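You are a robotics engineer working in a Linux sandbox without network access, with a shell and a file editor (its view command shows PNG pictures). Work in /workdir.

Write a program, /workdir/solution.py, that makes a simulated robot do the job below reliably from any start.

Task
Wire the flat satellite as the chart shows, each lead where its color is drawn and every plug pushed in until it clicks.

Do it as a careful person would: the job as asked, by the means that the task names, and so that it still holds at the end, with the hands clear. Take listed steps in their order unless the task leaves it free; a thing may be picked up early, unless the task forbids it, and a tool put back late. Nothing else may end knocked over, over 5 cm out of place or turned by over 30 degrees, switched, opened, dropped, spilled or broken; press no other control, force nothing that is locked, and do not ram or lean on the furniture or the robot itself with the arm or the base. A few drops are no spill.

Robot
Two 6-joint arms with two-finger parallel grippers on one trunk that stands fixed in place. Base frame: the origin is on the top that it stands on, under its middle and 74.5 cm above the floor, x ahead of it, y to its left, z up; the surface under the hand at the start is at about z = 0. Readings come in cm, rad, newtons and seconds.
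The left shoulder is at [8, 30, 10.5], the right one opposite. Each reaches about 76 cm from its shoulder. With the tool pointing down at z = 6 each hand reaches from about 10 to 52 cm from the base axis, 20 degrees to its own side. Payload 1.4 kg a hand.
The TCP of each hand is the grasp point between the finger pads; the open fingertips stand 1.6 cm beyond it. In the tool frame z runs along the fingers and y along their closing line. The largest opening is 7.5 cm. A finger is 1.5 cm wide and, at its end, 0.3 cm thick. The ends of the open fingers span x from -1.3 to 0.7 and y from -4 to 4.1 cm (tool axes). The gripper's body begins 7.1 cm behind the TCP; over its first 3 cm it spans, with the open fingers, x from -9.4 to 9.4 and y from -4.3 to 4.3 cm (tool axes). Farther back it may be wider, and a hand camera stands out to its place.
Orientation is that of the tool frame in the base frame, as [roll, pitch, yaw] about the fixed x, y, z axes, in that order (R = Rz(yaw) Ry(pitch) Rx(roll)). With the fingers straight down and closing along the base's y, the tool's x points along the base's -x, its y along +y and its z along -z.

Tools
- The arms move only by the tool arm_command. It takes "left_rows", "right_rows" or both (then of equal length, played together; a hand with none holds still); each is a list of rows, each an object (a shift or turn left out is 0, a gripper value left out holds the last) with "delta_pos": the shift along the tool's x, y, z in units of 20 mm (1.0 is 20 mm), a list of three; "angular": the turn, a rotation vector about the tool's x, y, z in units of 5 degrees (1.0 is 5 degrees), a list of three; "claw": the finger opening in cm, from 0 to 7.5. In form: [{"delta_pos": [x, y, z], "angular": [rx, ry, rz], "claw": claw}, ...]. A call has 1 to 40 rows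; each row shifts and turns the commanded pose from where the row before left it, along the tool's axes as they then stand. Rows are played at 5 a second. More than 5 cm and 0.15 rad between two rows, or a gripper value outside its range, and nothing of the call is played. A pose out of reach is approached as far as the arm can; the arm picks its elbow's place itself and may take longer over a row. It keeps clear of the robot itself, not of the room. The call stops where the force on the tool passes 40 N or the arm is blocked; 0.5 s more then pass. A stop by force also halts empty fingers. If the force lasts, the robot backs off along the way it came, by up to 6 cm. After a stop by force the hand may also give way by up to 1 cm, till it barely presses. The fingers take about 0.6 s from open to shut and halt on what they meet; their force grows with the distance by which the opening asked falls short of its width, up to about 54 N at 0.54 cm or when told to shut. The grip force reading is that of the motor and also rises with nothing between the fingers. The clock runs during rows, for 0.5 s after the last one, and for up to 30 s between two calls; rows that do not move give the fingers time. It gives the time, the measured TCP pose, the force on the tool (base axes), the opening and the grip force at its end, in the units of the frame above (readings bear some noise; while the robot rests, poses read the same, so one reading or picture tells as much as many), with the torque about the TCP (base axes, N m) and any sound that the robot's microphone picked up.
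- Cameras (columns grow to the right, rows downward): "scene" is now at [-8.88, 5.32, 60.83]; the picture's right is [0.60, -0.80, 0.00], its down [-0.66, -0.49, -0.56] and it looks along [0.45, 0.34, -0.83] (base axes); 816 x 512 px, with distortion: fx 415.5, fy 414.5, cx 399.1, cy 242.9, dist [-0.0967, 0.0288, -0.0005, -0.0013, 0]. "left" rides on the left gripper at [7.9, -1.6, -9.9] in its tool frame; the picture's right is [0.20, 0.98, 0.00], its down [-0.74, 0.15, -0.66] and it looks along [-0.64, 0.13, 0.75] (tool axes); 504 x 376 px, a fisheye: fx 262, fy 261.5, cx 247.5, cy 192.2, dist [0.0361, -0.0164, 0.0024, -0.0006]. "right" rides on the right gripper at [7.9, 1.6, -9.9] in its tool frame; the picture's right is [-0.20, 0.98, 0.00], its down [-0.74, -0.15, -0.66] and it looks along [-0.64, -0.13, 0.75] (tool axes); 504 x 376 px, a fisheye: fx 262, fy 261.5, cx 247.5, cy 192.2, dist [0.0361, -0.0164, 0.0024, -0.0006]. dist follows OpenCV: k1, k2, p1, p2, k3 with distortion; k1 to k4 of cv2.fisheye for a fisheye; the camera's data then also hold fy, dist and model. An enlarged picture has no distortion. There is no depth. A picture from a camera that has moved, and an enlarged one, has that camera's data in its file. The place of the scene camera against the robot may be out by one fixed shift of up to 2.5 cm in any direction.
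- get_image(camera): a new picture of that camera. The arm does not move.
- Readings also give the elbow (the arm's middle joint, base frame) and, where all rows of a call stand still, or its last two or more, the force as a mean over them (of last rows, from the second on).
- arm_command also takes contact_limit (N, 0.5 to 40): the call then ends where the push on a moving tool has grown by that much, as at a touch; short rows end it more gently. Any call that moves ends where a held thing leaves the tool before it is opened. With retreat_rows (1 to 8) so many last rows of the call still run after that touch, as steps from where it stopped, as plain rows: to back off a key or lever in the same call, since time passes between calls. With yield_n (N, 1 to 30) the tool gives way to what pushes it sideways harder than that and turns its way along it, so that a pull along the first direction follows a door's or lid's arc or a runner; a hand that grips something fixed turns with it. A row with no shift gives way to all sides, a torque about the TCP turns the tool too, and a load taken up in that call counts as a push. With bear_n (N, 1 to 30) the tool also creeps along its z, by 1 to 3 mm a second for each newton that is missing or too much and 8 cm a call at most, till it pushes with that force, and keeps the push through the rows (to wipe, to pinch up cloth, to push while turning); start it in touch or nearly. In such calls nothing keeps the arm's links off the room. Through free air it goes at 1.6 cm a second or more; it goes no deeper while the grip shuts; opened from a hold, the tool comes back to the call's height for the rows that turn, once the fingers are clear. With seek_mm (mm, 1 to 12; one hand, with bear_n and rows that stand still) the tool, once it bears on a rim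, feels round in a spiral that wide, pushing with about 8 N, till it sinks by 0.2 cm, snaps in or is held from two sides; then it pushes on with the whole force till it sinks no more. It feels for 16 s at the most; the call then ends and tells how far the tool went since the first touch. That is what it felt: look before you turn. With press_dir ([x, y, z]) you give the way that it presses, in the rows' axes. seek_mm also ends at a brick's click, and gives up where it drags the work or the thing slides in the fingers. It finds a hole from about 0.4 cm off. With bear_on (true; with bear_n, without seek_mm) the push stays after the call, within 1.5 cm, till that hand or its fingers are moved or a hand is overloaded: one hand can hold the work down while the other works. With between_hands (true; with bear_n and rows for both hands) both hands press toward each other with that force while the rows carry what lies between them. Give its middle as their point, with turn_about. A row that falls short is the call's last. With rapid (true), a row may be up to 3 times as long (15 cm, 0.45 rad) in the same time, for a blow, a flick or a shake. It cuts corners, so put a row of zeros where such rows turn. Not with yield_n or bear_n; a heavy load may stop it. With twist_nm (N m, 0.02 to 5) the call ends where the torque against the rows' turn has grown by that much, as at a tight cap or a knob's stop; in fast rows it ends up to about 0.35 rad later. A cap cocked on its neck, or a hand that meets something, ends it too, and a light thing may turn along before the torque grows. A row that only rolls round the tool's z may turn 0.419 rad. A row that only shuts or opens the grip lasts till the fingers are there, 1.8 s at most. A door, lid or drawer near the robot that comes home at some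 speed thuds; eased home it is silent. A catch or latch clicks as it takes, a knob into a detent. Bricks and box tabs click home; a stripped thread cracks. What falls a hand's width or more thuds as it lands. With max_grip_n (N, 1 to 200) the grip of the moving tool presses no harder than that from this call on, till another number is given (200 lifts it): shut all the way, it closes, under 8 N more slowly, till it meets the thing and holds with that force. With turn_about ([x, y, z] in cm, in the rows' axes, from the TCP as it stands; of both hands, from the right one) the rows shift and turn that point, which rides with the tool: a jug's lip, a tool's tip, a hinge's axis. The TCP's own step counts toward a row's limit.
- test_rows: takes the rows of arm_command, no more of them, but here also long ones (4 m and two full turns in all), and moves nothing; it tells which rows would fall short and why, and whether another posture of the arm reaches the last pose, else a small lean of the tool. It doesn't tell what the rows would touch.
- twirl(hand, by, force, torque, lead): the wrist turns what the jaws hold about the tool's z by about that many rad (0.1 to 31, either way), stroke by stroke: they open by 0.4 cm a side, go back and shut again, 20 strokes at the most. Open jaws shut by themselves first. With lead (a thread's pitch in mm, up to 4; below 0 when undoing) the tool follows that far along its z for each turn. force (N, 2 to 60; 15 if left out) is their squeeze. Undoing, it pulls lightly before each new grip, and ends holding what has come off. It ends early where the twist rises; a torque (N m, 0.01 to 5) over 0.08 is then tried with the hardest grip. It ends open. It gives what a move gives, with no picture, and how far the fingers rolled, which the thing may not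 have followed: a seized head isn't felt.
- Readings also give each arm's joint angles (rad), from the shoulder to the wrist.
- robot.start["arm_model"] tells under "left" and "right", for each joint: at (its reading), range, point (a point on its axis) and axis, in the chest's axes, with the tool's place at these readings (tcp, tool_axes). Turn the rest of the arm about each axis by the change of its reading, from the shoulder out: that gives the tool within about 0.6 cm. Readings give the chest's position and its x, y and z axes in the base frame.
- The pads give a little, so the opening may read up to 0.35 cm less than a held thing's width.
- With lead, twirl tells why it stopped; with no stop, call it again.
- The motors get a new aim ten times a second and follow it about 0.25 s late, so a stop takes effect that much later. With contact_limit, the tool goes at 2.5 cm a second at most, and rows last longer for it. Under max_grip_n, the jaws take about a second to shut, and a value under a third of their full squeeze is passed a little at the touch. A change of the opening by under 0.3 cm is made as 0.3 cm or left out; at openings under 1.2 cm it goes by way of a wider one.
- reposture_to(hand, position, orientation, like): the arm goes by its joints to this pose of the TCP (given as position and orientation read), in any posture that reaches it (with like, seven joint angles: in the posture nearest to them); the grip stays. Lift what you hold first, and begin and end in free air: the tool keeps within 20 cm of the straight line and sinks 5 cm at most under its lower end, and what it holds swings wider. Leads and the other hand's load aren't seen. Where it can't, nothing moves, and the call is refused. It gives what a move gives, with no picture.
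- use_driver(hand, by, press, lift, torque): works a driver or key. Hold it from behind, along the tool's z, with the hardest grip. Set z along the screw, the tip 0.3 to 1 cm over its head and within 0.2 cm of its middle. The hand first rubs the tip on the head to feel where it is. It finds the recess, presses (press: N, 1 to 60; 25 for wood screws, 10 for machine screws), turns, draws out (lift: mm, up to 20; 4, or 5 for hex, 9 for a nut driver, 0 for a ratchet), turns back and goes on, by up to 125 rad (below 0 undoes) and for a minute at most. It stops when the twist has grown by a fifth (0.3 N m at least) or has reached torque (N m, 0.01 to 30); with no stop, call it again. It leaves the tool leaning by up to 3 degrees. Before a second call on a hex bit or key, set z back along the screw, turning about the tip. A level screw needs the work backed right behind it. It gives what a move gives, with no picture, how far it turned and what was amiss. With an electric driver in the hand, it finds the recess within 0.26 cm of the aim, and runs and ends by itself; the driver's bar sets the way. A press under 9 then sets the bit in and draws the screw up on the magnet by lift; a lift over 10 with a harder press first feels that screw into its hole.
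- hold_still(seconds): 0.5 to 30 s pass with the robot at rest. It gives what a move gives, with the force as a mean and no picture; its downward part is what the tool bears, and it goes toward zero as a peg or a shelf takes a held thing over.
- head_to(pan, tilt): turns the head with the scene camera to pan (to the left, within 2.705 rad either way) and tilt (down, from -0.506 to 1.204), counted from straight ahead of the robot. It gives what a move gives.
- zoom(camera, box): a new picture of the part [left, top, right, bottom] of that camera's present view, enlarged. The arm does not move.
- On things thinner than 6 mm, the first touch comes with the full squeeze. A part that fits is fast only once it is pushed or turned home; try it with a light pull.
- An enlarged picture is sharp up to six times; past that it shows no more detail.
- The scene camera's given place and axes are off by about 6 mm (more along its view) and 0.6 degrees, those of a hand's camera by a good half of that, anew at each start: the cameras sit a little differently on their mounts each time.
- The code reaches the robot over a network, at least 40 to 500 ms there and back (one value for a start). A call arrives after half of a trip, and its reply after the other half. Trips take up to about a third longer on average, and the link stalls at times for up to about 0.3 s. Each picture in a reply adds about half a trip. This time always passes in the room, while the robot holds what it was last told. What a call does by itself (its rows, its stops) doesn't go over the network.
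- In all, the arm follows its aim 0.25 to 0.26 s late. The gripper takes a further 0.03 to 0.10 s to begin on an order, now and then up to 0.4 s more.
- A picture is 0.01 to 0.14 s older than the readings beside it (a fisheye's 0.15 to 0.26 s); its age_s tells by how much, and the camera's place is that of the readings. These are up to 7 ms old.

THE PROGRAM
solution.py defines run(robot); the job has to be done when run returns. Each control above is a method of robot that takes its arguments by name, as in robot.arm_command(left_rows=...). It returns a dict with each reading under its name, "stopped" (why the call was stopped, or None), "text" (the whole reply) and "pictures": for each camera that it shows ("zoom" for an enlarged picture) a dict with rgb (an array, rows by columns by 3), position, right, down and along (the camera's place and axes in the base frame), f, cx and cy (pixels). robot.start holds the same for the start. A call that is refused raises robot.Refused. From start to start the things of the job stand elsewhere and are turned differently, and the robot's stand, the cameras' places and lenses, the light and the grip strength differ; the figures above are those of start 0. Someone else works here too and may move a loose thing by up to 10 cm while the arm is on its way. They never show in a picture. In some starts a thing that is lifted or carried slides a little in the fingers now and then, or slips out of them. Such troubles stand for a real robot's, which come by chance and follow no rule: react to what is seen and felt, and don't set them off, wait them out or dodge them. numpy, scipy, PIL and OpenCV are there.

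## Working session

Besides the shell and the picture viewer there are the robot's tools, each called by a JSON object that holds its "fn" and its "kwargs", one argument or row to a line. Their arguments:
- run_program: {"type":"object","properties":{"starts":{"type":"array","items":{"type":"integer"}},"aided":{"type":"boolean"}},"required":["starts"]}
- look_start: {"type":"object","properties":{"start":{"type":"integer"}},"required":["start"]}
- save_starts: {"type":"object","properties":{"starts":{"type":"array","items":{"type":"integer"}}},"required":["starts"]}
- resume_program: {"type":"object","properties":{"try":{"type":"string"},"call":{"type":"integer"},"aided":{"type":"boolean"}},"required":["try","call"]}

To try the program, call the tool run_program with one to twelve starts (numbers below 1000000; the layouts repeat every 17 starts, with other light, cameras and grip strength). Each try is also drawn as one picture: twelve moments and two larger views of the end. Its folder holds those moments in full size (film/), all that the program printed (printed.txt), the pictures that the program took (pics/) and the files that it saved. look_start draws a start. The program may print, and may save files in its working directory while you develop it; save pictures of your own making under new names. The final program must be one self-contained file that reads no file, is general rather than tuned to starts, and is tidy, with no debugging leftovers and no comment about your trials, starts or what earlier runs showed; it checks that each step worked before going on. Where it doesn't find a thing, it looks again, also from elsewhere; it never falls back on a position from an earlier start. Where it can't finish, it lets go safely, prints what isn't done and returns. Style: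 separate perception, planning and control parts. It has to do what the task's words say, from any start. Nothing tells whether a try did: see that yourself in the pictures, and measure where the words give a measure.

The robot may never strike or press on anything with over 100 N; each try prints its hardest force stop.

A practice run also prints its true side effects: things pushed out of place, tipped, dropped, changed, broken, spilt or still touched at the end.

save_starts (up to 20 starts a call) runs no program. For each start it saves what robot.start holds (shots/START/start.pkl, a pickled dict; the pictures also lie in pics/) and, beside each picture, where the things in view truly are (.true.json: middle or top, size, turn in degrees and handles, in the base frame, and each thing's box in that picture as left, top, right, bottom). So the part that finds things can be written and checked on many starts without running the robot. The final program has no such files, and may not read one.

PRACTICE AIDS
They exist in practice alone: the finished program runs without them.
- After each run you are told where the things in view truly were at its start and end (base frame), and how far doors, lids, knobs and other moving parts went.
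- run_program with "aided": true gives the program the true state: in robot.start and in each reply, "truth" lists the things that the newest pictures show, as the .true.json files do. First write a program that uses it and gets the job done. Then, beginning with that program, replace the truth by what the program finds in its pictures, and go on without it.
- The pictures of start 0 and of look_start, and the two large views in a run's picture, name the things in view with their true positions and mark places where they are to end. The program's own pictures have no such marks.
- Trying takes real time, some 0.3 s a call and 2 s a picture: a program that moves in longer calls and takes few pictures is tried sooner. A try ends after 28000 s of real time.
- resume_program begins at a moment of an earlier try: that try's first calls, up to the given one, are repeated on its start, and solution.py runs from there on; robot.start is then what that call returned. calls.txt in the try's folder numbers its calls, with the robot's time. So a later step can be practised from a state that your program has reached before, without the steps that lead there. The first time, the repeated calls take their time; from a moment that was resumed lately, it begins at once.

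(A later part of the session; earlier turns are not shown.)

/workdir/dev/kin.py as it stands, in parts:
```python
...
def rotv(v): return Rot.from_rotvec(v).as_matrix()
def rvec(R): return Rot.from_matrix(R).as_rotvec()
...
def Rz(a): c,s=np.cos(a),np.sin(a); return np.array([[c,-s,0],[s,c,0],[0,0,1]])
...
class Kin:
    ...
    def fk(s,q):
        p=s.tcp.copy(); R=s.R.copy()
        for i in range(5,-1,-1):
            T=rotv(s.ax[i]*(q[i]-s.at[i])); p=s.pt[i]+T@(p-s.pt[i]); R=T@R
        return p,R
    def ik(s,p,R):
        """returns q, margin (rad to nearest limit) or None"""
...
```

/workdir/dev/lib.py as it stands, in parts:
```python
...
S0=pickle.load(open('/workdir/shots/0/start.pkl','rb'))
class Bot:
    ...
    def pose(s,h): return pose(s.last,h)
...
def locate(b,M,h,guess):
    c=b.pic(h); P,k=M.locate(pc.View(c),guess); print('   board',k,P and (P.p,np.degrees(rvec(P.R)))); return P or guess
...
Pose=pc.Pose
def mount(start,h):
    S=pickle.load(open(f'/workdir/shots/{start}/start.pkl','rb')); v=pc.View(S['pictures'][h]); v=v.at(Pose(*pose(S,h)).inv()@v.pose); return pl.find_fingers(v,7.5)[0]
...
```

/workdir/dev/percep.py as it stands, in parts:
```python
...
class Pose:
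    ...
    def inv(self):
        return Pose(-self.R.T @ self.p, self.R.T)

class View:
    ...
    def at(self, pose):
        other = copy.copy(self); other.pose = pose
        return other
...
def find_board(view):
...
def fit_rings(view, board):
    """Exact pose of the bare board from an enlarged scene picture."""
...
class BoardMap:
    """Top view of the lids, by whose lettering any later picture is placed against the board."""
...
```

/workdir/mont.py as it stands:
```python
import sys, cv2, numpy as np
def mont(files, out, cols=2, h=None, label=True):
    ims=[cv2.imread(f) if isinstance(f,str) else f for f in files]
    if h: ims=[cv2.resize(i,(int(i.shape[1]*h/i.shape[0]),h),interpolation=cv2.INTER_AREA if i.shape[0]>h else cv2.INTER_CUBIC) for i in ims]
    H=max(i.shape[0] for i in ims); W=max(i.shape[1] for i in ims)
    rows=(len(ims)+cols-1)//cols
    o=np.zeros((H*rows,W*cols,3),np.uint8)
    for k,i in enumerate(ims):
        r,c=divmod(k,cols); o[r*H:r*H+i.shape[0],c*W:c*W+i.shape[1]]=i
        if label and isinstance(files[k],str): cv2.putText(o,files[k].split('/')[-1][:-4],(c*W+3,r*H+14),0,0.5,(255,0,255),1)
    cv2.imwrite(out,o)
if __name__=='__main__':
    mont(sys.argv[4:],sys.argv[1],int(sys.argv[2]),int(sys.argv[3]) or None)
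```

```bash
cd /workdir/dev; cat > t13.py <<'E'
from lib import *
from scipy.optimize import least_squares
h='left'; k=Kin(S0,h)
for s in(1,4,7,11):
    L=lambda n:pickle.load(open(f'/workdir/runs/015_start{s}/pic{n:03d}.pkl','rb'))
    d=mount(s,h); sc,B=pc.find_board(pc.View(L(1))); z=pc.View(L(2)); B,n=pc.fit_rings(z,B); M=pc.BoardMap(z,B); obs=[]
    for n in range(7,12):
        c=L(n); T=Pose(*pose(c['read'],h)); v=pc.View(c); v=v.at(T@Pose(-d,np.eye(3))@T.inv()@v.pose); P,m=M.locate(v,Pose([*B.p[:2],3.6],B.R),4)
        if P: obs.append((k.ik(T.p,T.R),P.inv()@T))
        else: print('miss',n)
    for sag in(0,1):
        def model(x,q):
            p,R=k.fk(q); g=np.array([0,np.sin(q[1])*.6+.5*np.sin(q[1]+q[2]-k.bend),np.sin(q[1]+q[2]-k.bend),np.sin(q[1]+q[2]+q[3]),0,0])
            return Pose(*k.fk(q+x[:6]+sag*g*np.r_[0,x[15:18],0,0]))@Pose(x[12:15],rotv(x[6:9]))
        def res(x,obs):
            Bt=Pose([x[9],x[10],3.6],Rz(x[11])); o=[]
            for q,TB in obs:
                E=model(x,q); W=Bt@TB; o.append(np.r_[(W.p-E.p)/.12,rvec(W.R@E.R.T)/.005])
            return np.r_[np.ravel(o),x[:6]/.04,x[6:9]/.005,(x[9:11]-B.p[:2]-[1,.6])/1.5,(x[11]-rvec(B.R)[2])/.01,x[12:15]/.1,x[15:]/.02]
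        x0=np.zeros(18); x0[9:11]=B.p[:2]
        x=least_squares(res,x0,args=(obs,)).x; r=res(x,obs)[:6*len(obs)].reshape(-1,6)
        print(s,'sag',sag,'dq deg',np.degrees(x[:6]),'cam',np.degrees(x[6:9]),'board',x[9:11],np.degrees(x[11]).round(2),x[12:15],x[15:]); print(np.c_[r[:,:3]*.12,np.degrees(r[:,3:]*.005)])
        x=least_squares(res,x0,args=(obs[1:2],)).x; r=res(x,obs)[:6*len(obs)].reshape(-1,6); print('   from one view: worst',np.abs(r[:,:3]*.12).max(0),np.degrees(np.abs(r[:,3:]*.005).max(0)))
E
python t13.py; cd ..; python - <<'E'
import pickle,cv2
from mont import mont
mont([pickle.load(open(f'runs/015_start{s}/pic{n:03d}.pkl','rb'))['rgb'][...,::-1] for s,n in[(4,1),(4,13),(4,15),(4,14),(1,3),(7,5)]],'v/a.png',2,500)
E
```

```text
1 sag 0 dq deg [-0.3   0.68 -1.53 -3.33 -0.2   4.53] cam [-0.17  0.03 -0.08] board [35.75 19.1 ] 0.17 [0.01 0.02 0.02] [0. 0. 0.]
[[-0.    0.    0.15  0.03  0.11  0.85]
 [ 0.17  0.07  0.03  0.   -0.22 -0.56]
 [-0.14 -0.06  0.04  0.07 -0.27 -0.57]
 [ 0.07  0.03 -0.12  0.02  0.26 -0.19]
 [-0.11 -0.03 -0.13  0.04 -0.03  0.63]]
   from one view: worst [0.82 0.53 0.3 ] [0.69 0.64 1.34]
1 sag 1 dq deg [-0.29  0.82 -1.28 -3.25 -0.22  4.54] cam [-0.19  0.04 -0.08] board [35.76 19.09] 0.17 [0.01 0.02 0.02] [-0.   -0.01 -0.  ]
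[[ 0.01 -0.    0.15  0.04  0.09  0.85]
 [ 0.16  0.07  0.04 -0.01 -0.23 -0.56]
 [-0.14 -0.06  0.03  0.07 -0.25 -0.56]
 [ 0.07  0.03 -0.12  0.02  0.25 -0.19]
 [-0.11 -0.03 -0.13  0.05 -0.02  0.63]]
   from one view: worst [0.82 0.53 0.3 ] [0.69 0.6  1.34]
4 sag 0 dq deg [0.05 0.1  0.69 3.28 0.59 0.18] cam [-0.5  -0.   -0.02] board [17.09 19.6 ] -0.11 [-0.01  0.02  0.01] [0. 0. 0.]
[[ 0.08 -0.02  0.24  0.02 -0.31  0.92]
 [ 0.2   0.17 -0.   -0.06  0.14 -0.6 ]
 [-0.38 -0.09  0.09 -0.25 -0.18 -0.89]
 [ 0.29  0.03 -0.19  0.17 -0.01  0.1 ]
 [-0.17 -0.1  -0.11  0.42 -0.22  0.68]]
   from one view: worst [0.67 1.02 0.56] [0.43 0.38 1.53]
4 sag 1 dq deg [ 0.02 -0.13  0.53  3.06  0.64  0.16] cam [-0.43 -0.03 -0.02] board [17.1  19.64] -0.11 [-0.02  0.03  0.01] [0.01 0.   0.02]
[[ 0.05  0.    0.23 -0.   -0.2   0.92]
 [ 0.23  0.16 -0.02 -0.04  0.14 -0.61]
 [-0.36 -0.11  0.11 -0.28 -0.21 -0.9 ]
 [ 0.26  0.06 -0.18  0.2   0.05  0.11]
 [-0.16 -0.12 -0.1   0.33 -0.29  0.67]]
   from one view: worst [0.67 1.03 0.58] [0.41 0.36 1.53]
7 sag 0 dq deg [ 0.26  0.14  1.24  4.42 -0.27  2.6 ] cam [-0.38  0.01 -0.04] board [21.18 19.09] -0.16 [-0.02  0.   -0.01] [0. 0. 0.]
[[ 0.09 -0.02  0.1   0.07 -0.2   0.34]
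 [ 0.01 -0.01 -0.01 -0.22 -0.05  0.1 ]
 [-0.   -0.03  0.12 -0.13 -0.13  0.02]
 [ 0.01  0.06 -0.13  0.26 -0.04 -0.07]
 [-0.08  0.02 -0.06  0.44  0.01 -0.21]]
   from one view: worst [0.34 0.76 0.55] [0.72 0.35 0.31]
7 sag 1 dq deg [ 0.23  0.    0.99  4.24 -0.22  2.59] cam [-0.32 -0.01 -0.04] board [21.19 19.12] -0.16 [-0.02 -0.   -0.01] [0.   0.   0.01]
[[ 0.06 -0.02  0.1   0.05 -0.11  0.34]
 [ 0.03 -0.02 -0.02 -0.21 -0.07  0.09]
 [ 0.01 -0.03  0.13 -0.15 -0.15  0.01]
 [-0.01  0.07 -0.13  0.26  0.01 -0.07]
 [-0.08  0.01 -0.06  0.4  -0.04 -0.22]]
   from one view: worst [0.34 0.75 0.56] [0.71 0.38 0.31]
11 sag 0 dq deg [ 0.08  0.02  0.15  0.39 -1.68 -0.02] cam [-0.03 -0.45  0.02] board [28.25 18.91] -0.46 [-0.01 -0.03  0.01] [0. 0. 0.]
[[-0.03 -0.01  0.25 -0.35 -0.05  0.48]
 [ 0.04  0.09  0.02 -0.13  0.01 -0.24]
 [-0.06 -0.09  0.09 -0.34 -0.4  -0.09]
 [ 0.1   0.03 -0.19  0.27 -0.13 -0.09]
 [-0.04 -0.02 -0.17  0.54 -0.09 -0.04]]
   from one view: worst [0.29 0.31 0.29] [0.84 0.42 0.69]
11 sag 1 dq deg [ 0.08  0.02  0.12  0.39 -1.68 -0.02] cam [-0.03 -0.45  0.02] board [28.25 18.9 ] -0.46 [-0.01 -0.03  0.01] [-0.  0. -0.]
[[-0.03 -0.01  0.25 -0.35 -0.06  0.48]
 [ 0.04  0.09  0.02 -0.13  0.01 -0.24]
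 [-0.06 -0.09  0.09 -0.34 -0.39 -0.09]
 [ 0.1   0.03 -0.19  0.27 -0.13 -0.09]
 [-0.04 -0.02 -0.17  0.54 -0.09 -0.04]]
   from one view: worst [0.29 0.32 0.3 ] [0.83 0.43 0.69]
```

View /workdir/v/a.png

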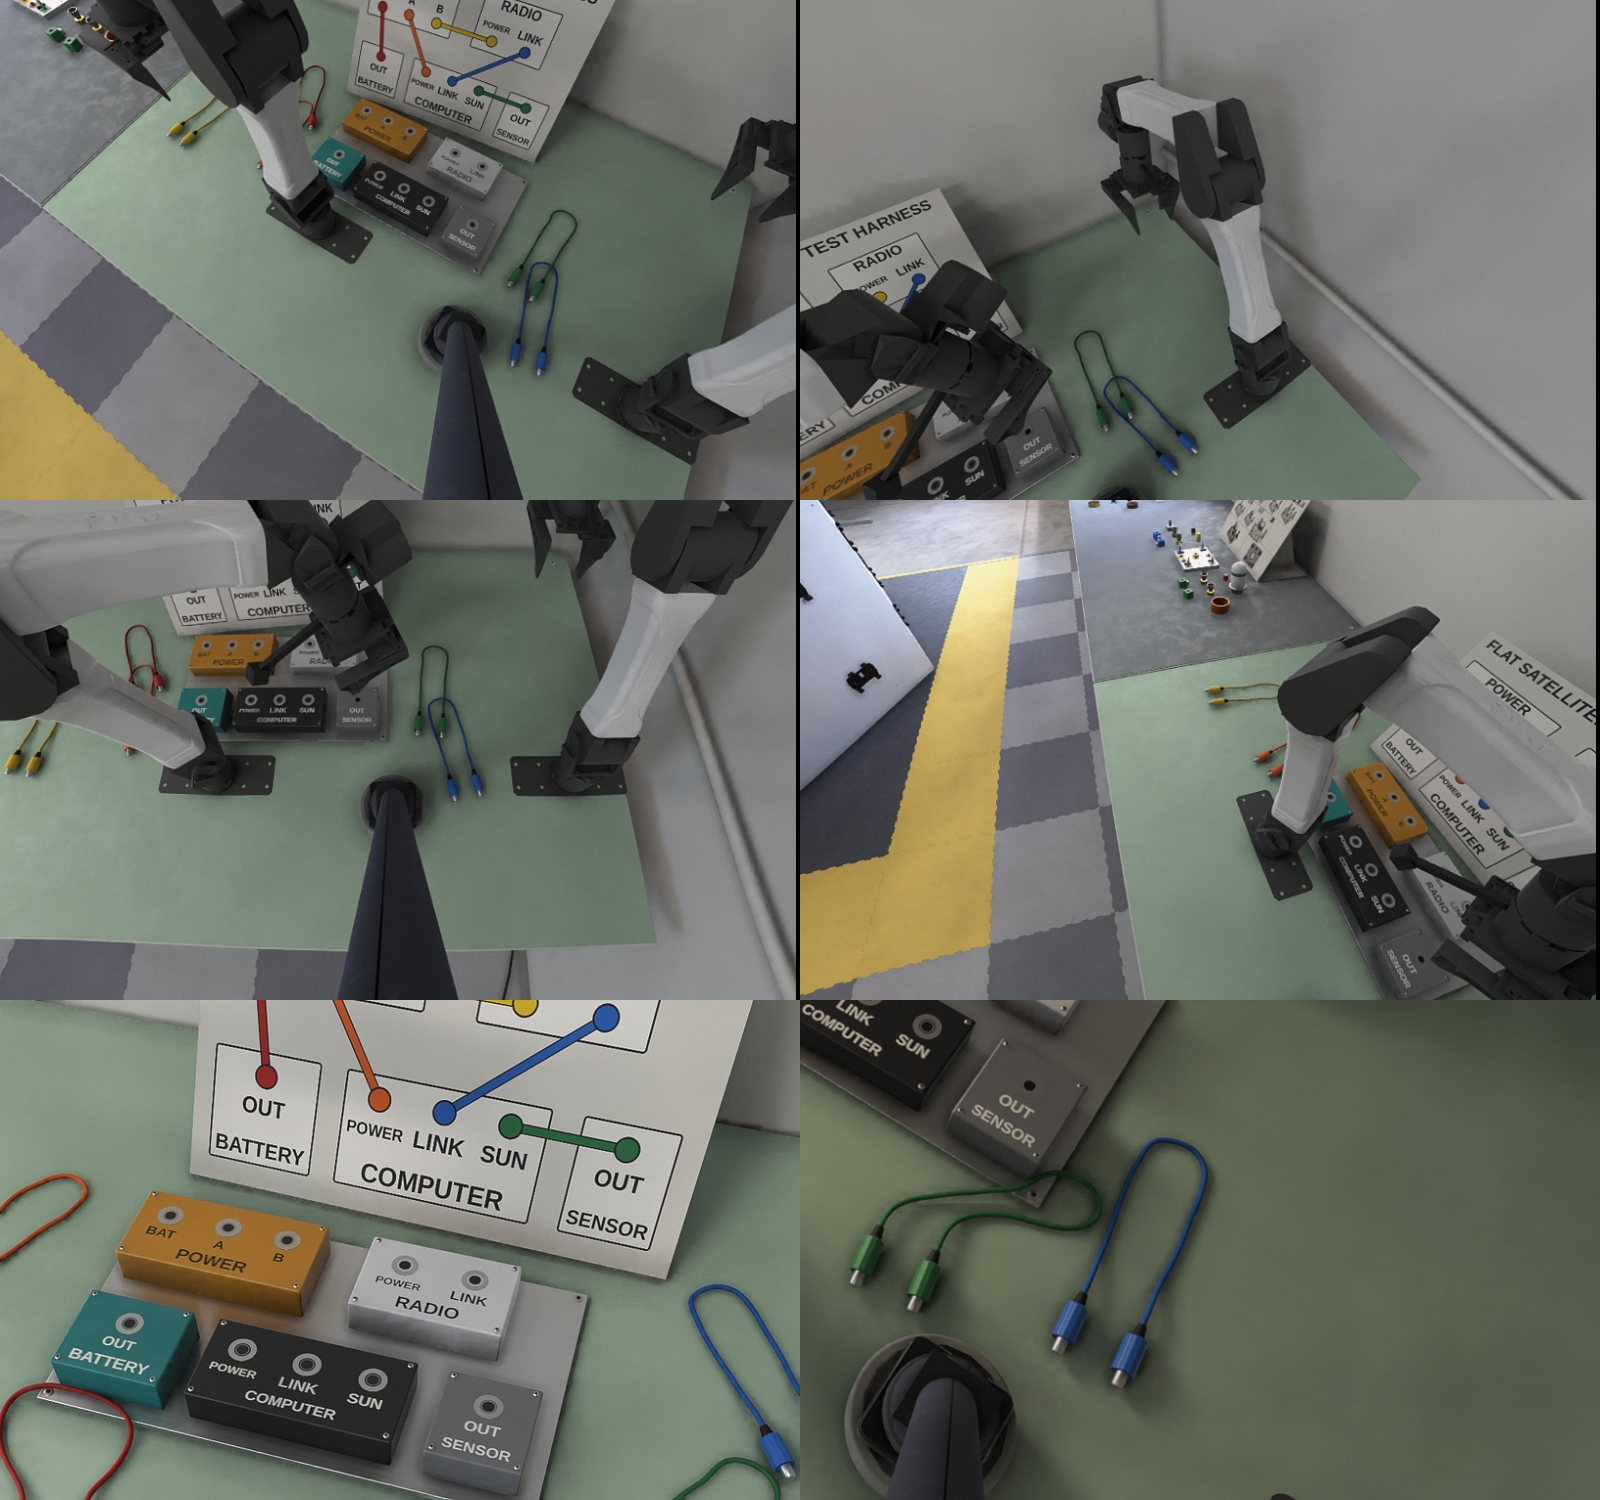

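```bash
cd /workdir; ls; ls dev; cat dev/kin.py; cat dev/lib.py
```

```text
dev
mont.py
pics
pm.py
runs
shots
solution.py
start0
v
__pycache__
kin.py
lib.py
percep.py
plugs.py
t1.py
t10.py
t11.py
t12.py
t13.py
t2.py
t3.py
t4.py
t5.py
t6.py
t7.py
t8.py
t9.py
import numpy as np
from scipy.spatial.transform import Rotation as Rot
def unit(v):
    v=np.asarray(v,float); return v/np.linalg.norm(v)
def rotv(v): return Rot.from_rotvec(v).as_matrix()
def rvec(R): return Rot.from_matrix(R).as_rotvec()
def rpy(a): return Rot.from_euler('xyz',a).as_matrix()
def Rx(a): c,s=np.cos(a),np.sin(a); return np.array([[1,0,0],[0,c,-s],[0,s,c]])
def Ry(a): c,s=np.cos(a),np.sin(a); return np.array([[c,0,s],[0,1,0],[-s,0,c]])
def Rz(a): c,s=np.cos(a),np.sin(a); return np.array([[c,-s,0],[s,c,0],[0,0,1]])
DOWN=np.diag([-1.,1,-1])
def wrap(a): return (a+np.pi)%(2*np.pi)-np.pi
class Kin:
    def __init__(s,start,side):
        m=start['arm_model'][side]; ch=np.array(start['chest position'])
        idx=[0,1,3,4,5,6]
        s.at=np.array(m['at'])[idx]; s.rng=np.array(m['range'])[idx]
        s.pt=np.array(m['point'])[idx]+ch; s.ax=np.array([unit(m['axis'][i]) for i in idx])
        s.tcp=np.array(m['tcp'])+ch; s.R=Rot.from_matrix(np.array(m['tool_axes']).T).as_matrix()
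        s.sg=np.sign(s.ax[0,2])
        s.base=s.pt[0,:2]; s.sz=s.pt[1,2]; s.r0=np.linalg.norm(s.pt[1,:2]-s.base)
        s.l1=np.linalg.norm(s.pt[2]-s.pt[1]); s.l2=np.linalg.norm(s.pt[3]-s.pt[2])
        rad=np.array([np.cos(s.sg*s.at[0]),np.sin(s.sg*s.at[0]),0])
        d=s.pt[3]-s.pt[2]; s.bend=s.at[1]+s.at[2]-np.arctan2(d@rad,d[2])
        W=s.pt[4]+s.ax[4]*((s.pt[5]-s.pt[4])@s.ax[4])
        s.l3=np.linalg.norm(W-s.pt[3]); s.off=s.R.T@(s.tcp-W)
    def fk(s,q):
        p=s.tcp.copy(); R=s.R.copy()
        for i in range(5,-1,-1):
            T=rotv(s.ax[i]*(q[i]-s.at[i])); p=s.pt[i]+T@(p-s.pt[i]); R=T@R
        return p,R
    def ik(s,p,R):
        """returns q, margin (rad to nearest limit) or None"""
        W=p-R@s.off; a=np.arctan2(W[1]-s.base[1],W[0]-s.base[0])
        Rl=Rz(-a)@R; z=Rl[:,2]
        phi=np.arctan2(z[0],z[2])%(2*np.pi)
        side=np.arcsin(np.clip(z[1],-1,1))
        R0=Ry(phi-np.pi)@Rx(side)@DOWN
        M=R0.T@Rl; roll=np.arctan2(M[1,0],M[0,0])
        r=np.hypot(*(W[:2]-s.base))-s.r0-s.l3*np.sin(phi); h=W[2]-s.sz-s.l3*np.cos(phi)
        c=(r*r+h*h-s.l1**2-s.l2**2)/(2*s.l1*s.l2)
        if abs(c)>1: return None
        e=np.arccos(c); q2=np.arctan2(r,h)-np.arctan2(s.l2*np.sin(e),s.l1+s.l2*np.cos(e))
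        q3=e+s.bend
        return np.array([s.sg*a,q2,q3,phi-q2-q3,np.pi/2-s.sg*side,s.sg*roll])
    def margin(s,q):
        if q is None: return -9
        return min((q-s.rng[:,0]).min(),(s.rng[:,1]-q).min())
def q6(r,side): return np.array(r[side+'_joint angles'])[[0,1,3,4,5,6]]
def pose(r,side): return np.array(r[side+'_position'],float), rpy(r[side+'_orientation'])
import sys, pickle, time, numpy as np, cv2
from kin import *
np.set_printoptions(precision=2,suppress=True,linewidth=200)
S0=pickle.load(open('/workdir/shots/0/start.pkl','rb'))
class Bot:
    def __init__(s,robot):
        s.r=robot; s.last=robot.start
        s.k={h:Kin(S0,h) for h in ('left','right')}
        s.cmd={h:pose(s.last,h) for h in s.k}; s.n=0; s.log=[]
    def call(s,name,**kw):
        r=getattr(s.r,name)(**kw)
        if 'left_position' in r: s.last=r
        return r
    def pose(s,h): return pose(s.last,h)
    def rows(s,p0,R0,poses,claw=None):
        out=[]
        for p,R in poses:
            row={'delta_pos':[float(x) for x in R0.T@(p-p0)/2],'angular':[float(x) for x in np.degrees(rvec(R0.T@R))/5]}
            if claw is not None: row['claw']=float(claw)
            out.append(row); p0,R0=p,R
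        return out
    def line(s,p0,R0,p,R,step=3.,turn=.12):
        w=rvec(R0.T@R); n=max(1,int(np.ceil(max(np.linalg.norm(p-p0)/step,np.linalg.norm(w)/turn))))
        return [(p0+(p-p0)*i/n,R0@rotv(w*i/n)) for i in range(1,n+1)]
    def joint_path(s,h,p0,R0,p,R,step=3.,turn=.12):
        k=s.k[h]; qa=k.ik(p0,R0); qb=k.ik(p,R)
        assert k.margin(qb)>0,(qb)
        n=1
        while 1:
            ps=[k.fk(qa+(qb-qa)*i/n) for i in range(1,n+1)]; ps[-1]=(p,R)
            al=[(p0,R0)]+ps
            if all(np.linalg.norm(a[0]-b[0])<=step and np.linalg.norm(rvec(a[1].T@b[1]))<=turn for a,b in zip(al,al[1:])): return ps
            n+=1
    def go(s,h,p,R=None,claw=None,step=3.,turn=.12,joint=False,tag='',frm='meas',hold=0,**kw):
        p=np.array(p,float); p0,R0=s.pose(h) if frm=='meas' else s.cmd[h]
        if R is None: R=s.cmd[h][1]
        ps=s.joint_path(h,p0,R0,p,R,step,turn) if joint else s.line(p0,R0,p,R,step,turn)
        rows=s.rows(p0,R0,ps+[ps[-1]]*hold,claw)
        for i in range(0,len(rows),40):
            r=s.call('arm_command',**{h+'_rows':rows[i:i+40]},**kw)
            if r['stopped']: break
        s.cmd[h]=(p,R); s.show(h,r,tag); return r
    def show(s,h,r,tag=''):
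        pm,Rm=pose(r,h); p,R=s.cmd[h]
        extra=[l for l in r['text'].split('\n') if not l.startswith(('left_','right_','chest','head','time_s')) and 'joints allow' not in l]
        print(f"{r['time_s']:.1f} {tag} {h} at {pm} err {pm-p} rot {np.degrees(rvec(Rm@R.T))} F {r[h+'_force']} w {r[h+'_width']} g {r[h+'_grip_force']} q {q6(r,h)}",r['stopped'] or '',extra or '')
    def claw(s,h,w,n=4,**kw):
        r=s.call('arm_command',**{h+'_rows':[{'claw':w}]*n},**kw); s.show(h,r,'claw'); return r
    def _keep(s,p,r,cam):
        s.n+=1; d={k:v for k,v in p.items()}; d['cam']=cam; d['read']={k:v for k,v in s.last.items() if k not in('pictures','text','truth')}; d['truth']=r.get('truth')
        pickle.dump(d,open(f'pic{s.n:03d}.pkl','wb')); print('pic',s.n,cam); return p
    def pic(s,cam):
        r=s.call('get_image',camera=cam); return s._keep(r['pictures'][cam],r,cam)
    def zoom(s,cam,box):
        r=s.call('zoom',camera=cam,box=[int(round(x)) for x in box]); return s._keep(r['pictures']['zoom'],r,cam)
def cam_R(c): return np.array([c['right'],c['down'],c['along']],float).T
def project(c,P):
    X=(np.atleast_2d(P)-c['position'])@cam_R(c); x=X[:,0]/X[:,2]; y=X[:,1]/X[:,2]
    if c.get('model')=='fisheye':
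        r=np.hypot(X[:,0],X[:,1]); t=np.arctan2(r,X[:,2]); k=c['dist']; td=t*(1+k[0]*t**2+k[1]*t**4+k[2]*t**6+k[3]*t**8)
        x=X[:,0]/r*td; y=X[:,1]/r*td
    elif c.get('model')=='radial':
        k1,k2,p1,p2,k3=c['dist']; r2=x*x+y*y; g=1+k1*r2+k2*r2**2+k3*r2**3
        x,y=x*g+2*p1*x*y+p2*(r2+2*x*x),y*g+p1*(r2+2*y*y)+2*p2*x*y
    return np.c_[c['f']*x+c['cx'],c.get('fy',c['f'])*y+c['cy']]
def rays(c,uv):
    uv=np.atleast_2d(np.asarray(uv,float)); K=np.array([[c['f'],0,c['cx']],[0,c.get('fy',c['f']),c['cy']],[0,0,1.]])
    if c.get('model')=='fisheye': n=cv2.fisheye.undistortPoints(uv[:,None],K,np.array(c['dist'],float))[:,0]
    elif c.get('model')=='radial': n=cv2.undistortPoints(uv[:,None],K,np.array(c['dist'],float))[:,0]
    else: n=(uv-K[:2,2])/[K[0,0],K[1,1]]
    d=np.c_[n,np.ones(len(n))]@cam_R(c).T
    return d/np.linalg.norm(d,axis=1)[:,None]
def on_plane(c,uv,z):
    d=rays(c,uv); return c['position']+d*((z-c['position'][2])/d[:,2])[:,None]
def crude_plug(c,hue,near,z=0.75):
    hsv=cv2.cvtColor(cv2.GaussianBlur(c['rgb'],(0,0),1),cv2.COLOR_RGB2HSV).astype(int)
    dh=np.abs((hsv[...,0]-hue+90)%180-90)
    m=((dh<(7 if hue<40 else 14))&(hsv[...,1]>105)&(hsv[...,2]>35)).astype(np.uint8)
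    d=np.linalg.norm(np.array(near)-c['position']); k=int(c['f']*0.7/d)|1
    m=cv2.morphologyEx(m,cv2.MORPH_OPEN,cv2.getStructuringElement(cv2.MORPH_ELLIPSE,(k,k)))
    n,lab,st,ce=cv2.connectedComponentsWithStats(m)
    best=None
    for i in range(1,n):
        v,u=np.nonzero(lab==i); P=on_plane(c,np.c_[u,v],z); p=P.mean(0)
        w,V=np.linalg.eigh(np.cov(P[:,:2].T)); dd=np.linalg.norm(p-near)
        if best is None or dd<best[0]: best=(dd,p,V[:,1],np.sqrt(12*w))
    print('crude',best); return best[1],best[2]
def zoom_at(b,cam,P,half,ref):
    u=project(ref,P)[0]; H,W=ref['rgb'].shape[:2]; hx=half*(1.6 if cam=='scene' else 1)
    u=np.clip(u,[hx,half],[W-hx,H-half]); return b.zoom(cam,[u[0]-hx,u[1]-half,u[0]+hx,u[1]+half])
def hand_cam(b,h):
    c=dict(S0['pictures'][h]); p0,R0=pose(S0,h); p,R=b.pose(h); T=R@R0.T
    c['position']=p+T@(c['position']-p0)
    for k in('right','down','along'): c[k]=T@c[k]
    return c
def truth_plugs(b,col):
    return [t for t in b.last.get('truth',[]) if t['name']==col+' plug']
def tshow(b,h,col):
    p,R=b.pose(h)
    for t in truth_plugs(b,col):
        if np.linalg.norm(np.array(t['centre'])-p)<5: print('     TRUE',t['centre'],'yaw',t['yaw'],'tilt',t['tilt'],'ft',t['foot_top_z'],'in tool',R.T@(np.array(t['centre'])-p),'tool lean',round(np.degrees(np.arccos(-R[2,2])),1))
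def settle(b,h,p,R,n=2,tag='fix',**kw):
    for i in range(n):
        pm,Rm=b.pose(h)
        if np.linalg.norm(pm-p)<0.08: break
        b.go(h,p,R,tag=tag,**kw)
import percep as pc
def map8():
    v=pc.View(pickle.load(open('/workdir/runs/004_start8/pic001.pkl','rb'))); B,n=pc.fit_rings(v,pc.Pose([35.3,18.3,3.5],np.eye(3))); return pc.BoardMap(v,B)
def locate(b,M,h,guess):
    c=b.pic(h); P,k=M.locate(pc.View(c),guess); print('   board',k,P and (P.p,np.degrees(rvec(P.R)))); return P or guess
def true_plug(b,h,col,sign=1):
    p,R=b.pose(h); t=min(truth_plugs(b,col),key=lambda t:np.linalg.norm(np.array(t['centre'])-p))
    a=np.radians(t['yaw']+90); ti=np.radians(t['tilt']); rear=np.array([np.cos(a)*np.sin(ti),np.sin(a)*np.sin(ti),np.cos(ti)])
    c=R.T@(np.array(t['centre'])-p); d=-R.T@rear; rear2=rear*[-1,-1,1]; d2=-R.T@rear2
    pick=lambda d:np.linalg.norm((c-1.25*d-[-.8,0,.5])[[0,2]])
    return c,min(d,d2,key=pick)
import plugs as pl
Pose=pc.Pose
def mount(start,h):
    S=pickle.load(open(f'/workdir/shots/{start}/start.pkl','rb')); v=pc.View(S['pictures'][h]); v=v.at(Pose(*pose(S,h)).inv()@v.pose); return pl.find_fingers(v,7.5)[0]
def tview(b,h,c,d): return pc.View(c).at(Pose(-d,np.eye(3))@Pose(*b.pose(h)).inv()@pc.View(c).pose)
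def creep(b,h,p,R,lift=1.0,tag='creep',**kw):
    k=b.k[h]; q=k.ik(p,R); s=np.sign(k.ik(p-[0,0,1],R)-q); s[[0,4,5]]=1
    amp=np.array([.02,.012,.02,.02,.03,.035]); up=k.ik(p+[0,0,lift],R)-q
    ps=[k.fk(q+a*(up-s*amp)) for a in(1,1,.7,.45,.25,.1,0)]; ps[-1]=(p,R)
    r=b.call('arm_command',**{h+'_rows':b.rows(*b.cmd[h],b.line(*b.cmd[h],*ps[0])+ps[1:])},**kw); b.cmd[h]=(p,R); b.show(h,r,tag); return r
def measure(b,h,M,B,d,col,sock,fish=True,rng=(0,45)):
    T=Pose(*b.pose(h))
    if fish:
        v=tview(b,h,b.pic(h),d); P,k=M.locate(v.at(T@v.pose),B); B=P or B
    v=tview(b,h,zoom_at(b,h,T@[0,0,2.2],70,hand_cam(b,h)),d)
    P,fd=pl.find_held_plug(v,col,b.last[h+'_width'],rng); Q=B.inv()@T@P
    vb=v.at(B.inv()@T@v.pose); at,sc=pc.ring_centre(vb,pc.SOCKETS[sock],.4)
    tip=Q@[0,0,2.3]; S=np.r_[pc.SOCKETS[sock],0]
    print('    B',B.p,np.degrees(rvec(B.R)),'| plug',P.p,'th %.1f'%np.degrees(np.arctan2(P.R[0,2],P.R[2,2])),np.array(fd),'| tip-socket',tip-S,'on lid',vb.on_plane(vb.project(tip),0)-S,'tilt',np.degrees(Q.R[:2,2]),'ring',at is not None and at-S[:2],round(sc,2))
    tshow(b,h,col); return B,P,Q
```

```bash
cd /workdir; cat dev/percep.py
```

```text
import copy
import numpy as np, cv2
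from scipy.spatial.transform import Rotation
from scipy.optimize import least_squares
from kin import unit, rotv, rvec, Rx, Ry, Rz

# Board frame: origin in the COMPUTER LINK socket on the lids, x to the back, y to the left.
SOCKETS = {
    'POWER BAT': (11.6, 15.5), 'POWER A': (11.6, 10.5), 'POWER B': (11.6, 5.5),
    'RADIO POWER': (11.6, -4.2), 'RADIO LINK': (11.6, -9.8), 'BATTERY OUT': (0, 14),
    'COMPUTER POWER': (0, 5), 'COMPUTER LINK': (0, 0), 'COMPUTER SUN': (0, -5), 'SENSOR OUT': (0, -13.5)}
BOXES = {
    'POWER': (6.6, 14.0, 2.8, 18.2), 'RADIO': (6.6, 14.0, -13.0, -1.0), 'BATTERY': (-5.0, 2.4, 9.8, 18.2),
    'COMPUTER': (-5.0, 2.4, -7.7, 7.7), 'SENSOR': (-5.0, 2.4, -17.0, -10.0)}
LID_COLORS = {'POWER': (190, 125, 35), 'RADIO': (200, 200, 205), 'BATTERY': (40, 130, 135),
              'COMPUTER': (45, 45, 48), 'SENSOR': (110, 112, 120)}
LID_Z = 3.5
RING_RADIUS = 1.05
MAP = (-7.0, 16.0, -19.0, 20.0)

class Pose:
    def __init__(self, p, R):
        self.p, self.R = np.array(p, float), np.array(R, float)
    def __matmul__(self, other):
        if isinstance(other, Pose):
            return Pose(self.p + self.R @ other.p, self.R @ other.R)
        return np.asarray(other, float) @ self.R.T + self.p
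    def inv(self):
        return Pose(-self.R.T @ self.p, self.R.T)

class View:
    def __init__(self, picture):
        self.rgb = np.ascontiguousarray(picture['rgb'])
        self.pose = Pose(picture['position'], Rotation.from_matrix(np.array([picture[k] for k in ('right', 'down', 'along')], float).T).as_matrix())
        self.f = np.array([picture['f'], picture.get('fy', picture['f'])], float)
        self.c = np.array([picture['cx'], picture['cy']], float)
        self.model, self.dist = picture.get('model'), np.array(picture.get('dist', []), float)
        self.size = np.array(self.rgb.shape[1::-1])
    def at(self, pose):
        other = copy.copy(self); other.pose = pose
        return other
    def project(self, points):
        X = (np.asarray(points, float) - self.pose.p) @ self.pose.R
        xy, z = X[..., :2], X[..., 2:]
        if self.model == 'fisheye':
            r = np.linalg.norm(xy, axis=-1, keepdims=True) + 1e-9
            t = np.minimum(np.arctan2(r, z), 1.6)
            return self.c + self.f * xy / r * t * np.polyval(np.r_[self.dist[::-1], 1], t * t)
        xy = xy / np.maximum(z, 1e-3)
        if self.model:
            k1, k2, p1, p2, k3 = self.dist
            x, y = np.clip(xy[..., 0], -2, 2), np.clip(xy[..., 1], -2, 2)
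            r2 = x * x + y * y
            g = 1 + r2 * (k1 + r2 * (k2 + r2 * k3))
            xy = np.stack([x * g + 2 * p1 * x * y + p2 * (r2 + 2 * x * x), y * g + p1 * (r2 + 2 * y * y) + 2 * p2 * x * y], -1)
        return self.c + self.f * xy
    def rays(self, pixels):
        uv = np.asarray(pixels, float); n = ((uv - self.c) / self.f).reshape(-1, 1, 2)
        if self.model == 'fisheye':
            n = cv2.fisheye.undistortPoints(n, np.eye(3), self.dist)
        elif self.model:
            n = cv2.undistortPoints(n, np.eye(3), self.dist)
        d = np.concatenate([n.reshape(uv.shape), np.ones(uv.shape[:-1] + (1,))], -1) @ self.pose.R.T
        return d / np.linalg.norm(d, axis=-1, keepdims=True)
    def on_plane(self, pixels, z):
        d = self.rays(pixels)
        return self.pose.p + d * (z - self.pose.p[2]) / np.minimum(d[..., 2:], -1e-3)
    def shows(self, pixels, margin=0):
        return np.all((pixels >= margin) & (pixels <= self.size - 1 - margin), axis=-1)
    def top_view(self, area, scale, z=0.0, image=None):
        """The plane at height z, x along the rows and y along the columns; also where it is in the picture."""
        x, y = np.meshgrid(np.arange(area[0], area[1], 1 / scale), np.arange(area[2], area[3], 1 / scale), indexing='ij')
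        uv = self.project(np.stack([x, y, np.full_like(x, z)], -1)).astype(np.float32)
        return cv2.remap(self.rgb if image is None else image, uv, None, cv2.INTER_LINEAR, borderMode=cv2.BORDER_REPLICATE), self.shows(uv)

def features(rgb):
    """Brightness and two color differences, on a compressed scale."""
    v = np.log(rgb.astype(np.float32) + 25)
    return np.stack([v.mean(-1), v[..., 0] - v[..., 2], v[..., 1] - (v[..., 0] + v[..., 2]) / 2], -1)

def find_board(view):
    scale, area = 3, (5, 75, -25, 65)
    top = features(view.top_view(area, scale, LID_Z, cv2.GaussianBlur(view.rgb, (0, 0), 0.8))[0])
    x, y = np.meshgrid(np.arange(-10, 19, 1 / scale), np.arange(-22, 23, 1 / scale), indexing='ij')
    slope = view.pose.p - [33, 20, LID_Z]
    slope, best = slope / slope[2], (-1, None)
    for yaw in np.radians(np.arange(-30, 31, 2)):
        u, v, _ = np.moveaxis(np.stack([x, y, 0 * x], -1) @ Rz(yaw), -1, 0)
        drawn = np.full(x.shape + (3,), 135, np.uint8)
        for depth, shade in ((3.0, 0.7), (1.5, 0.7), (0.0, 1.0)):
            du, dv, _ = depth * slope @ Rz(yaw)
            for name, (x0, x1, y0, y1) in BOXES.items():
                drawn[(u - du > x0) & (u - du < x1) & (v - dv > y0) & (v - dv < y1)] = shade * np.array(LID_COLORS[name])
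        mask = ((u > -8) & (u < 15) & (v > -18) & (v < 19)).astype(np.float32)
        score = np.nan_to_num(cv2.matchTemplate(top, features(drawn), cv2.TM_CCOEFF_NORMED, mask=mask), posinf=0)
        _, peak, _, (col, row) = cv2.minMaxLoc(score)
        if peak > best[0]:
            best = (peak, Pose([area[0] + row / scale + 10, area[2] + col / scale + 22, LID_Z], Rz(yaw)))
    return best

def ring_centre(view, xy, reach):
    """Middle of the socket ring near xy, for a view placed in the board frame: (xy, score)."""
    scale, half = 20, 1.5
    area = (xy[0] - half - reach, xy[0] + half + reach, xy[1] - half - reach, xy[1] + half + reach)
    top, seen = view.top_view(area, scale)
    if seen.mean() < 0.9:
        return None, 0
    f = cv2.GaussianBlur(features(top), (0, 0), 1.0)
    gx, gy = np.gradient(f, axis=(0, 1))
    xx, xy_, yy = (gx * gx).sum(-1), (gx * gy).sum(-1), (gy * gy).sum(-1)
    norm = xx + yy + 1e-4
    field = np.stack([(xx - yy) / norm, 2 * xy_ / norm], -1).astype(np.float32)
    u, v = np.meshgrid(*[np.arange(-half, half + 1e-6, 1 / scale)] * 2, indexing='ij')
    r, a = np.hypot(u, v), np.arctan2(v, u)
    weight = np.exp(-((r - RING_RADIUS) / 0.06) ** 2) + np.exp(-((r - 0.48) / 0.08) ** 2)
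    kernel = (np.stack([np.cos(2 * a), np.sin(2 * a)], -1) * (weight / weight.sum())[..., None]).astype(np.float32)
    score = cv2.matchTemplate(field, kernel, cv2.TM_CCORR)
    at, peak = subpixel_peak(score)
    return np.array(xy) - reach + at / scale, peak

def subpixel_peak(score):
    _, peak, _, (col, row) = cv2.minMaxLoc(score)
    at = np.array([row, col], float)
    if 0 < row < score.shape[0] - 1 and 0 < col < score.shape[1] - 1:
        for k, (a, b, c) in enumerate((score[row - 1:row + 2, col], score[row, col - 1:col + 2])):
            at[k] += 0.5 * (a - c) / min(a - 2 * b + c, -1e-9)
        return at, peak
    return at, 0.0

def resect(view, points, pixels, prior, turn_sd=0.06, shift_sd=3.0):
    """Camera pose that puts the points on the pixels, held lightly to the prior pose; also the misses in cm."""
    cm = np.linalg.norm(points - view.pose.p, axis=1)[:, None] / view.f
    def pose(x):
        return Pose(prior.p + x[:3], rotv(x[3:]) @ prior.R)
    def misses(x):
        return (view.at(pose(x)).project(points) - pixels) * cm
    x = np.r_[view.pose.p - prior.p, rvec(view.pose.R @ prior.R.T)]
    for soft in (0.2, 0.03):
        x = least_squares(lambda x: np.r_[misses(x).ravel(), 0.02 * x[:3] / shift_sd, 0.02 * x[3:] / turn_sd], x, loss='cauchy', f_scale=soft, x_scale=[1, 1, 1, .05, .05, .05]).x
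    return pose(x), np.linalg.norm(misses(x), axis=1)

def fit_rings(view, board):
    """Exact pose of the bare board from an enlarged scene picture."""
    seen = view.at(board.inv() @ view.pose); prior = seen.pose
    for reach in (1.6, 0.3, 0.2):
        found = [(xy, *ring_centre(seen, xy, reach)) for xy in SOCKETS.values()]
        found = [(np.r_[xy, 0], seen.project(np.r_[at, 0])) for xy, at, score in found if score > 0.35]
        if len(found) < 6:
            return None, 0
        pose, miss = resect(seen, *map(np.array, zip(*found)), prior, turn_sd=0.015)
        seen = seen.at(pose)
    return view.pose @ seen.pose.inv(), int((miss < 0.05).sum())

class BoardMap:
    """Top view of the lids, by whose lettering any later picture is placed against the board."""
    def __init__(self, view, board):
        seen = view.at(board.inv() @ view.pose)
        self.maps = {s: self.flat(seen, MAP, s)[0] for s in (6, 16)}
        self.spots = [(x, y) for x0, x1, y0, y1 in BOXES.values()
                      for x in (x0 + 1.3, x0 + 3.0, x1 - 2.4, x1 - 1.3) for y in np.linspace(y0 + 1.3, y1 - 1.3, int((y1 - y0) / 1.5))]
        self.spots = [s for s in self.spots if np.ptp(self.patch(s, 16, 1.0)) > 0.3]
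    @staticmethod
    def flat(view, area, scale):
        top, seen = view.top_view(area, 2 * scale)
        top = cv2.GaussianBlur(features(top)[..., 0], (0, 0), 1.6)
        return top[::2, ::2].copy(), seen[::2, ::2]
    def patch(self, spot, scale, half):
        i, j, n = round((spot[0] - MAP[0]) * scale), round((spot[1] - MAP[2]) * scale), round(half * scale)
        return self.maps[scale][i - n:i + n + 1, j - n:j + n + 1]
    def scores(self, view, scale, half, reach):
        pad, n = round(reach * scale), round(half * scale)
        top, seen = self.flat(view, np.array(MAP) + np.array([-1, 1, -1, 1]) * pad / scale, scale)
        for spot in self.spots:
            i, j = round((spot[0] - MAP[0]) * scale), round((spot[1] - MAP[2]) * scale)
            window = np.s_[i - n:i + n + 2 * pad + 1, j - n:j + n + 2 * pad + 1]
            valid = cv2.erode(seen[window].astype(np.uint8), np.ones((2 * n + 1,) * 2, np.uint8))[n:-n, n:-n]
            if valid.any():
                score = cv2.matchTemplate(top[window], self.patch(spot, scale, half), cv2.TM_CCOEFF_NORMED) * valid
                yield np.array([MAP[0] + i / scale, MAP[2] + j / scale, 0]), score
    def locate(self, view, guess, reach=3.0):
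        """Pose of the board in the frame that the view's own pose is given in, and the number of spots that agree."""
        seen = view.at(guess.inv() @ view.pose); prior = seen.pose
        votes = [cv2.GaussianBlur(cv2.dilate(np.maximum(s - 0.5, 0) ** 2, np.ones((3, 3))), (0, 0), 1.5) for _, s in self.scores(seen, 6, 1.6, reach)]
        if len(votes) < 6:
            return None, 0
        shift = (subpixel_peak(sum(votes))[0] - round(reach * 6)) / 6
        seen = seen.at(Pose(prior.p - np.r_[shift, 0], prior.R))
        for scale, half, near in ((6, 1.5, 1.0), (6, 1.5, 0.7), (16, 1.1, 0.3), (16, 1.1, 0.2)):
            points, pixels = [], []
            for point, score in self.scores(seen, scale, half, near):
                at, peak = subpixel_peak(score)
                if peak > 0.7:
                    points.append(point)
                    pixels.append(seen.project(point + np.r_[(at - round(near * scale)) / scale, 0]))
            if len(points) < 6:
                return None, 0
            pose, miss = resect(seen, np.array(points), np.array(pixels), prior)
            seen = seen.at(pose)
        self.last = (np.array(points), miss)
        return view.pose @ seen.pose.inv(), int((miss < 0.04).sum())
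```

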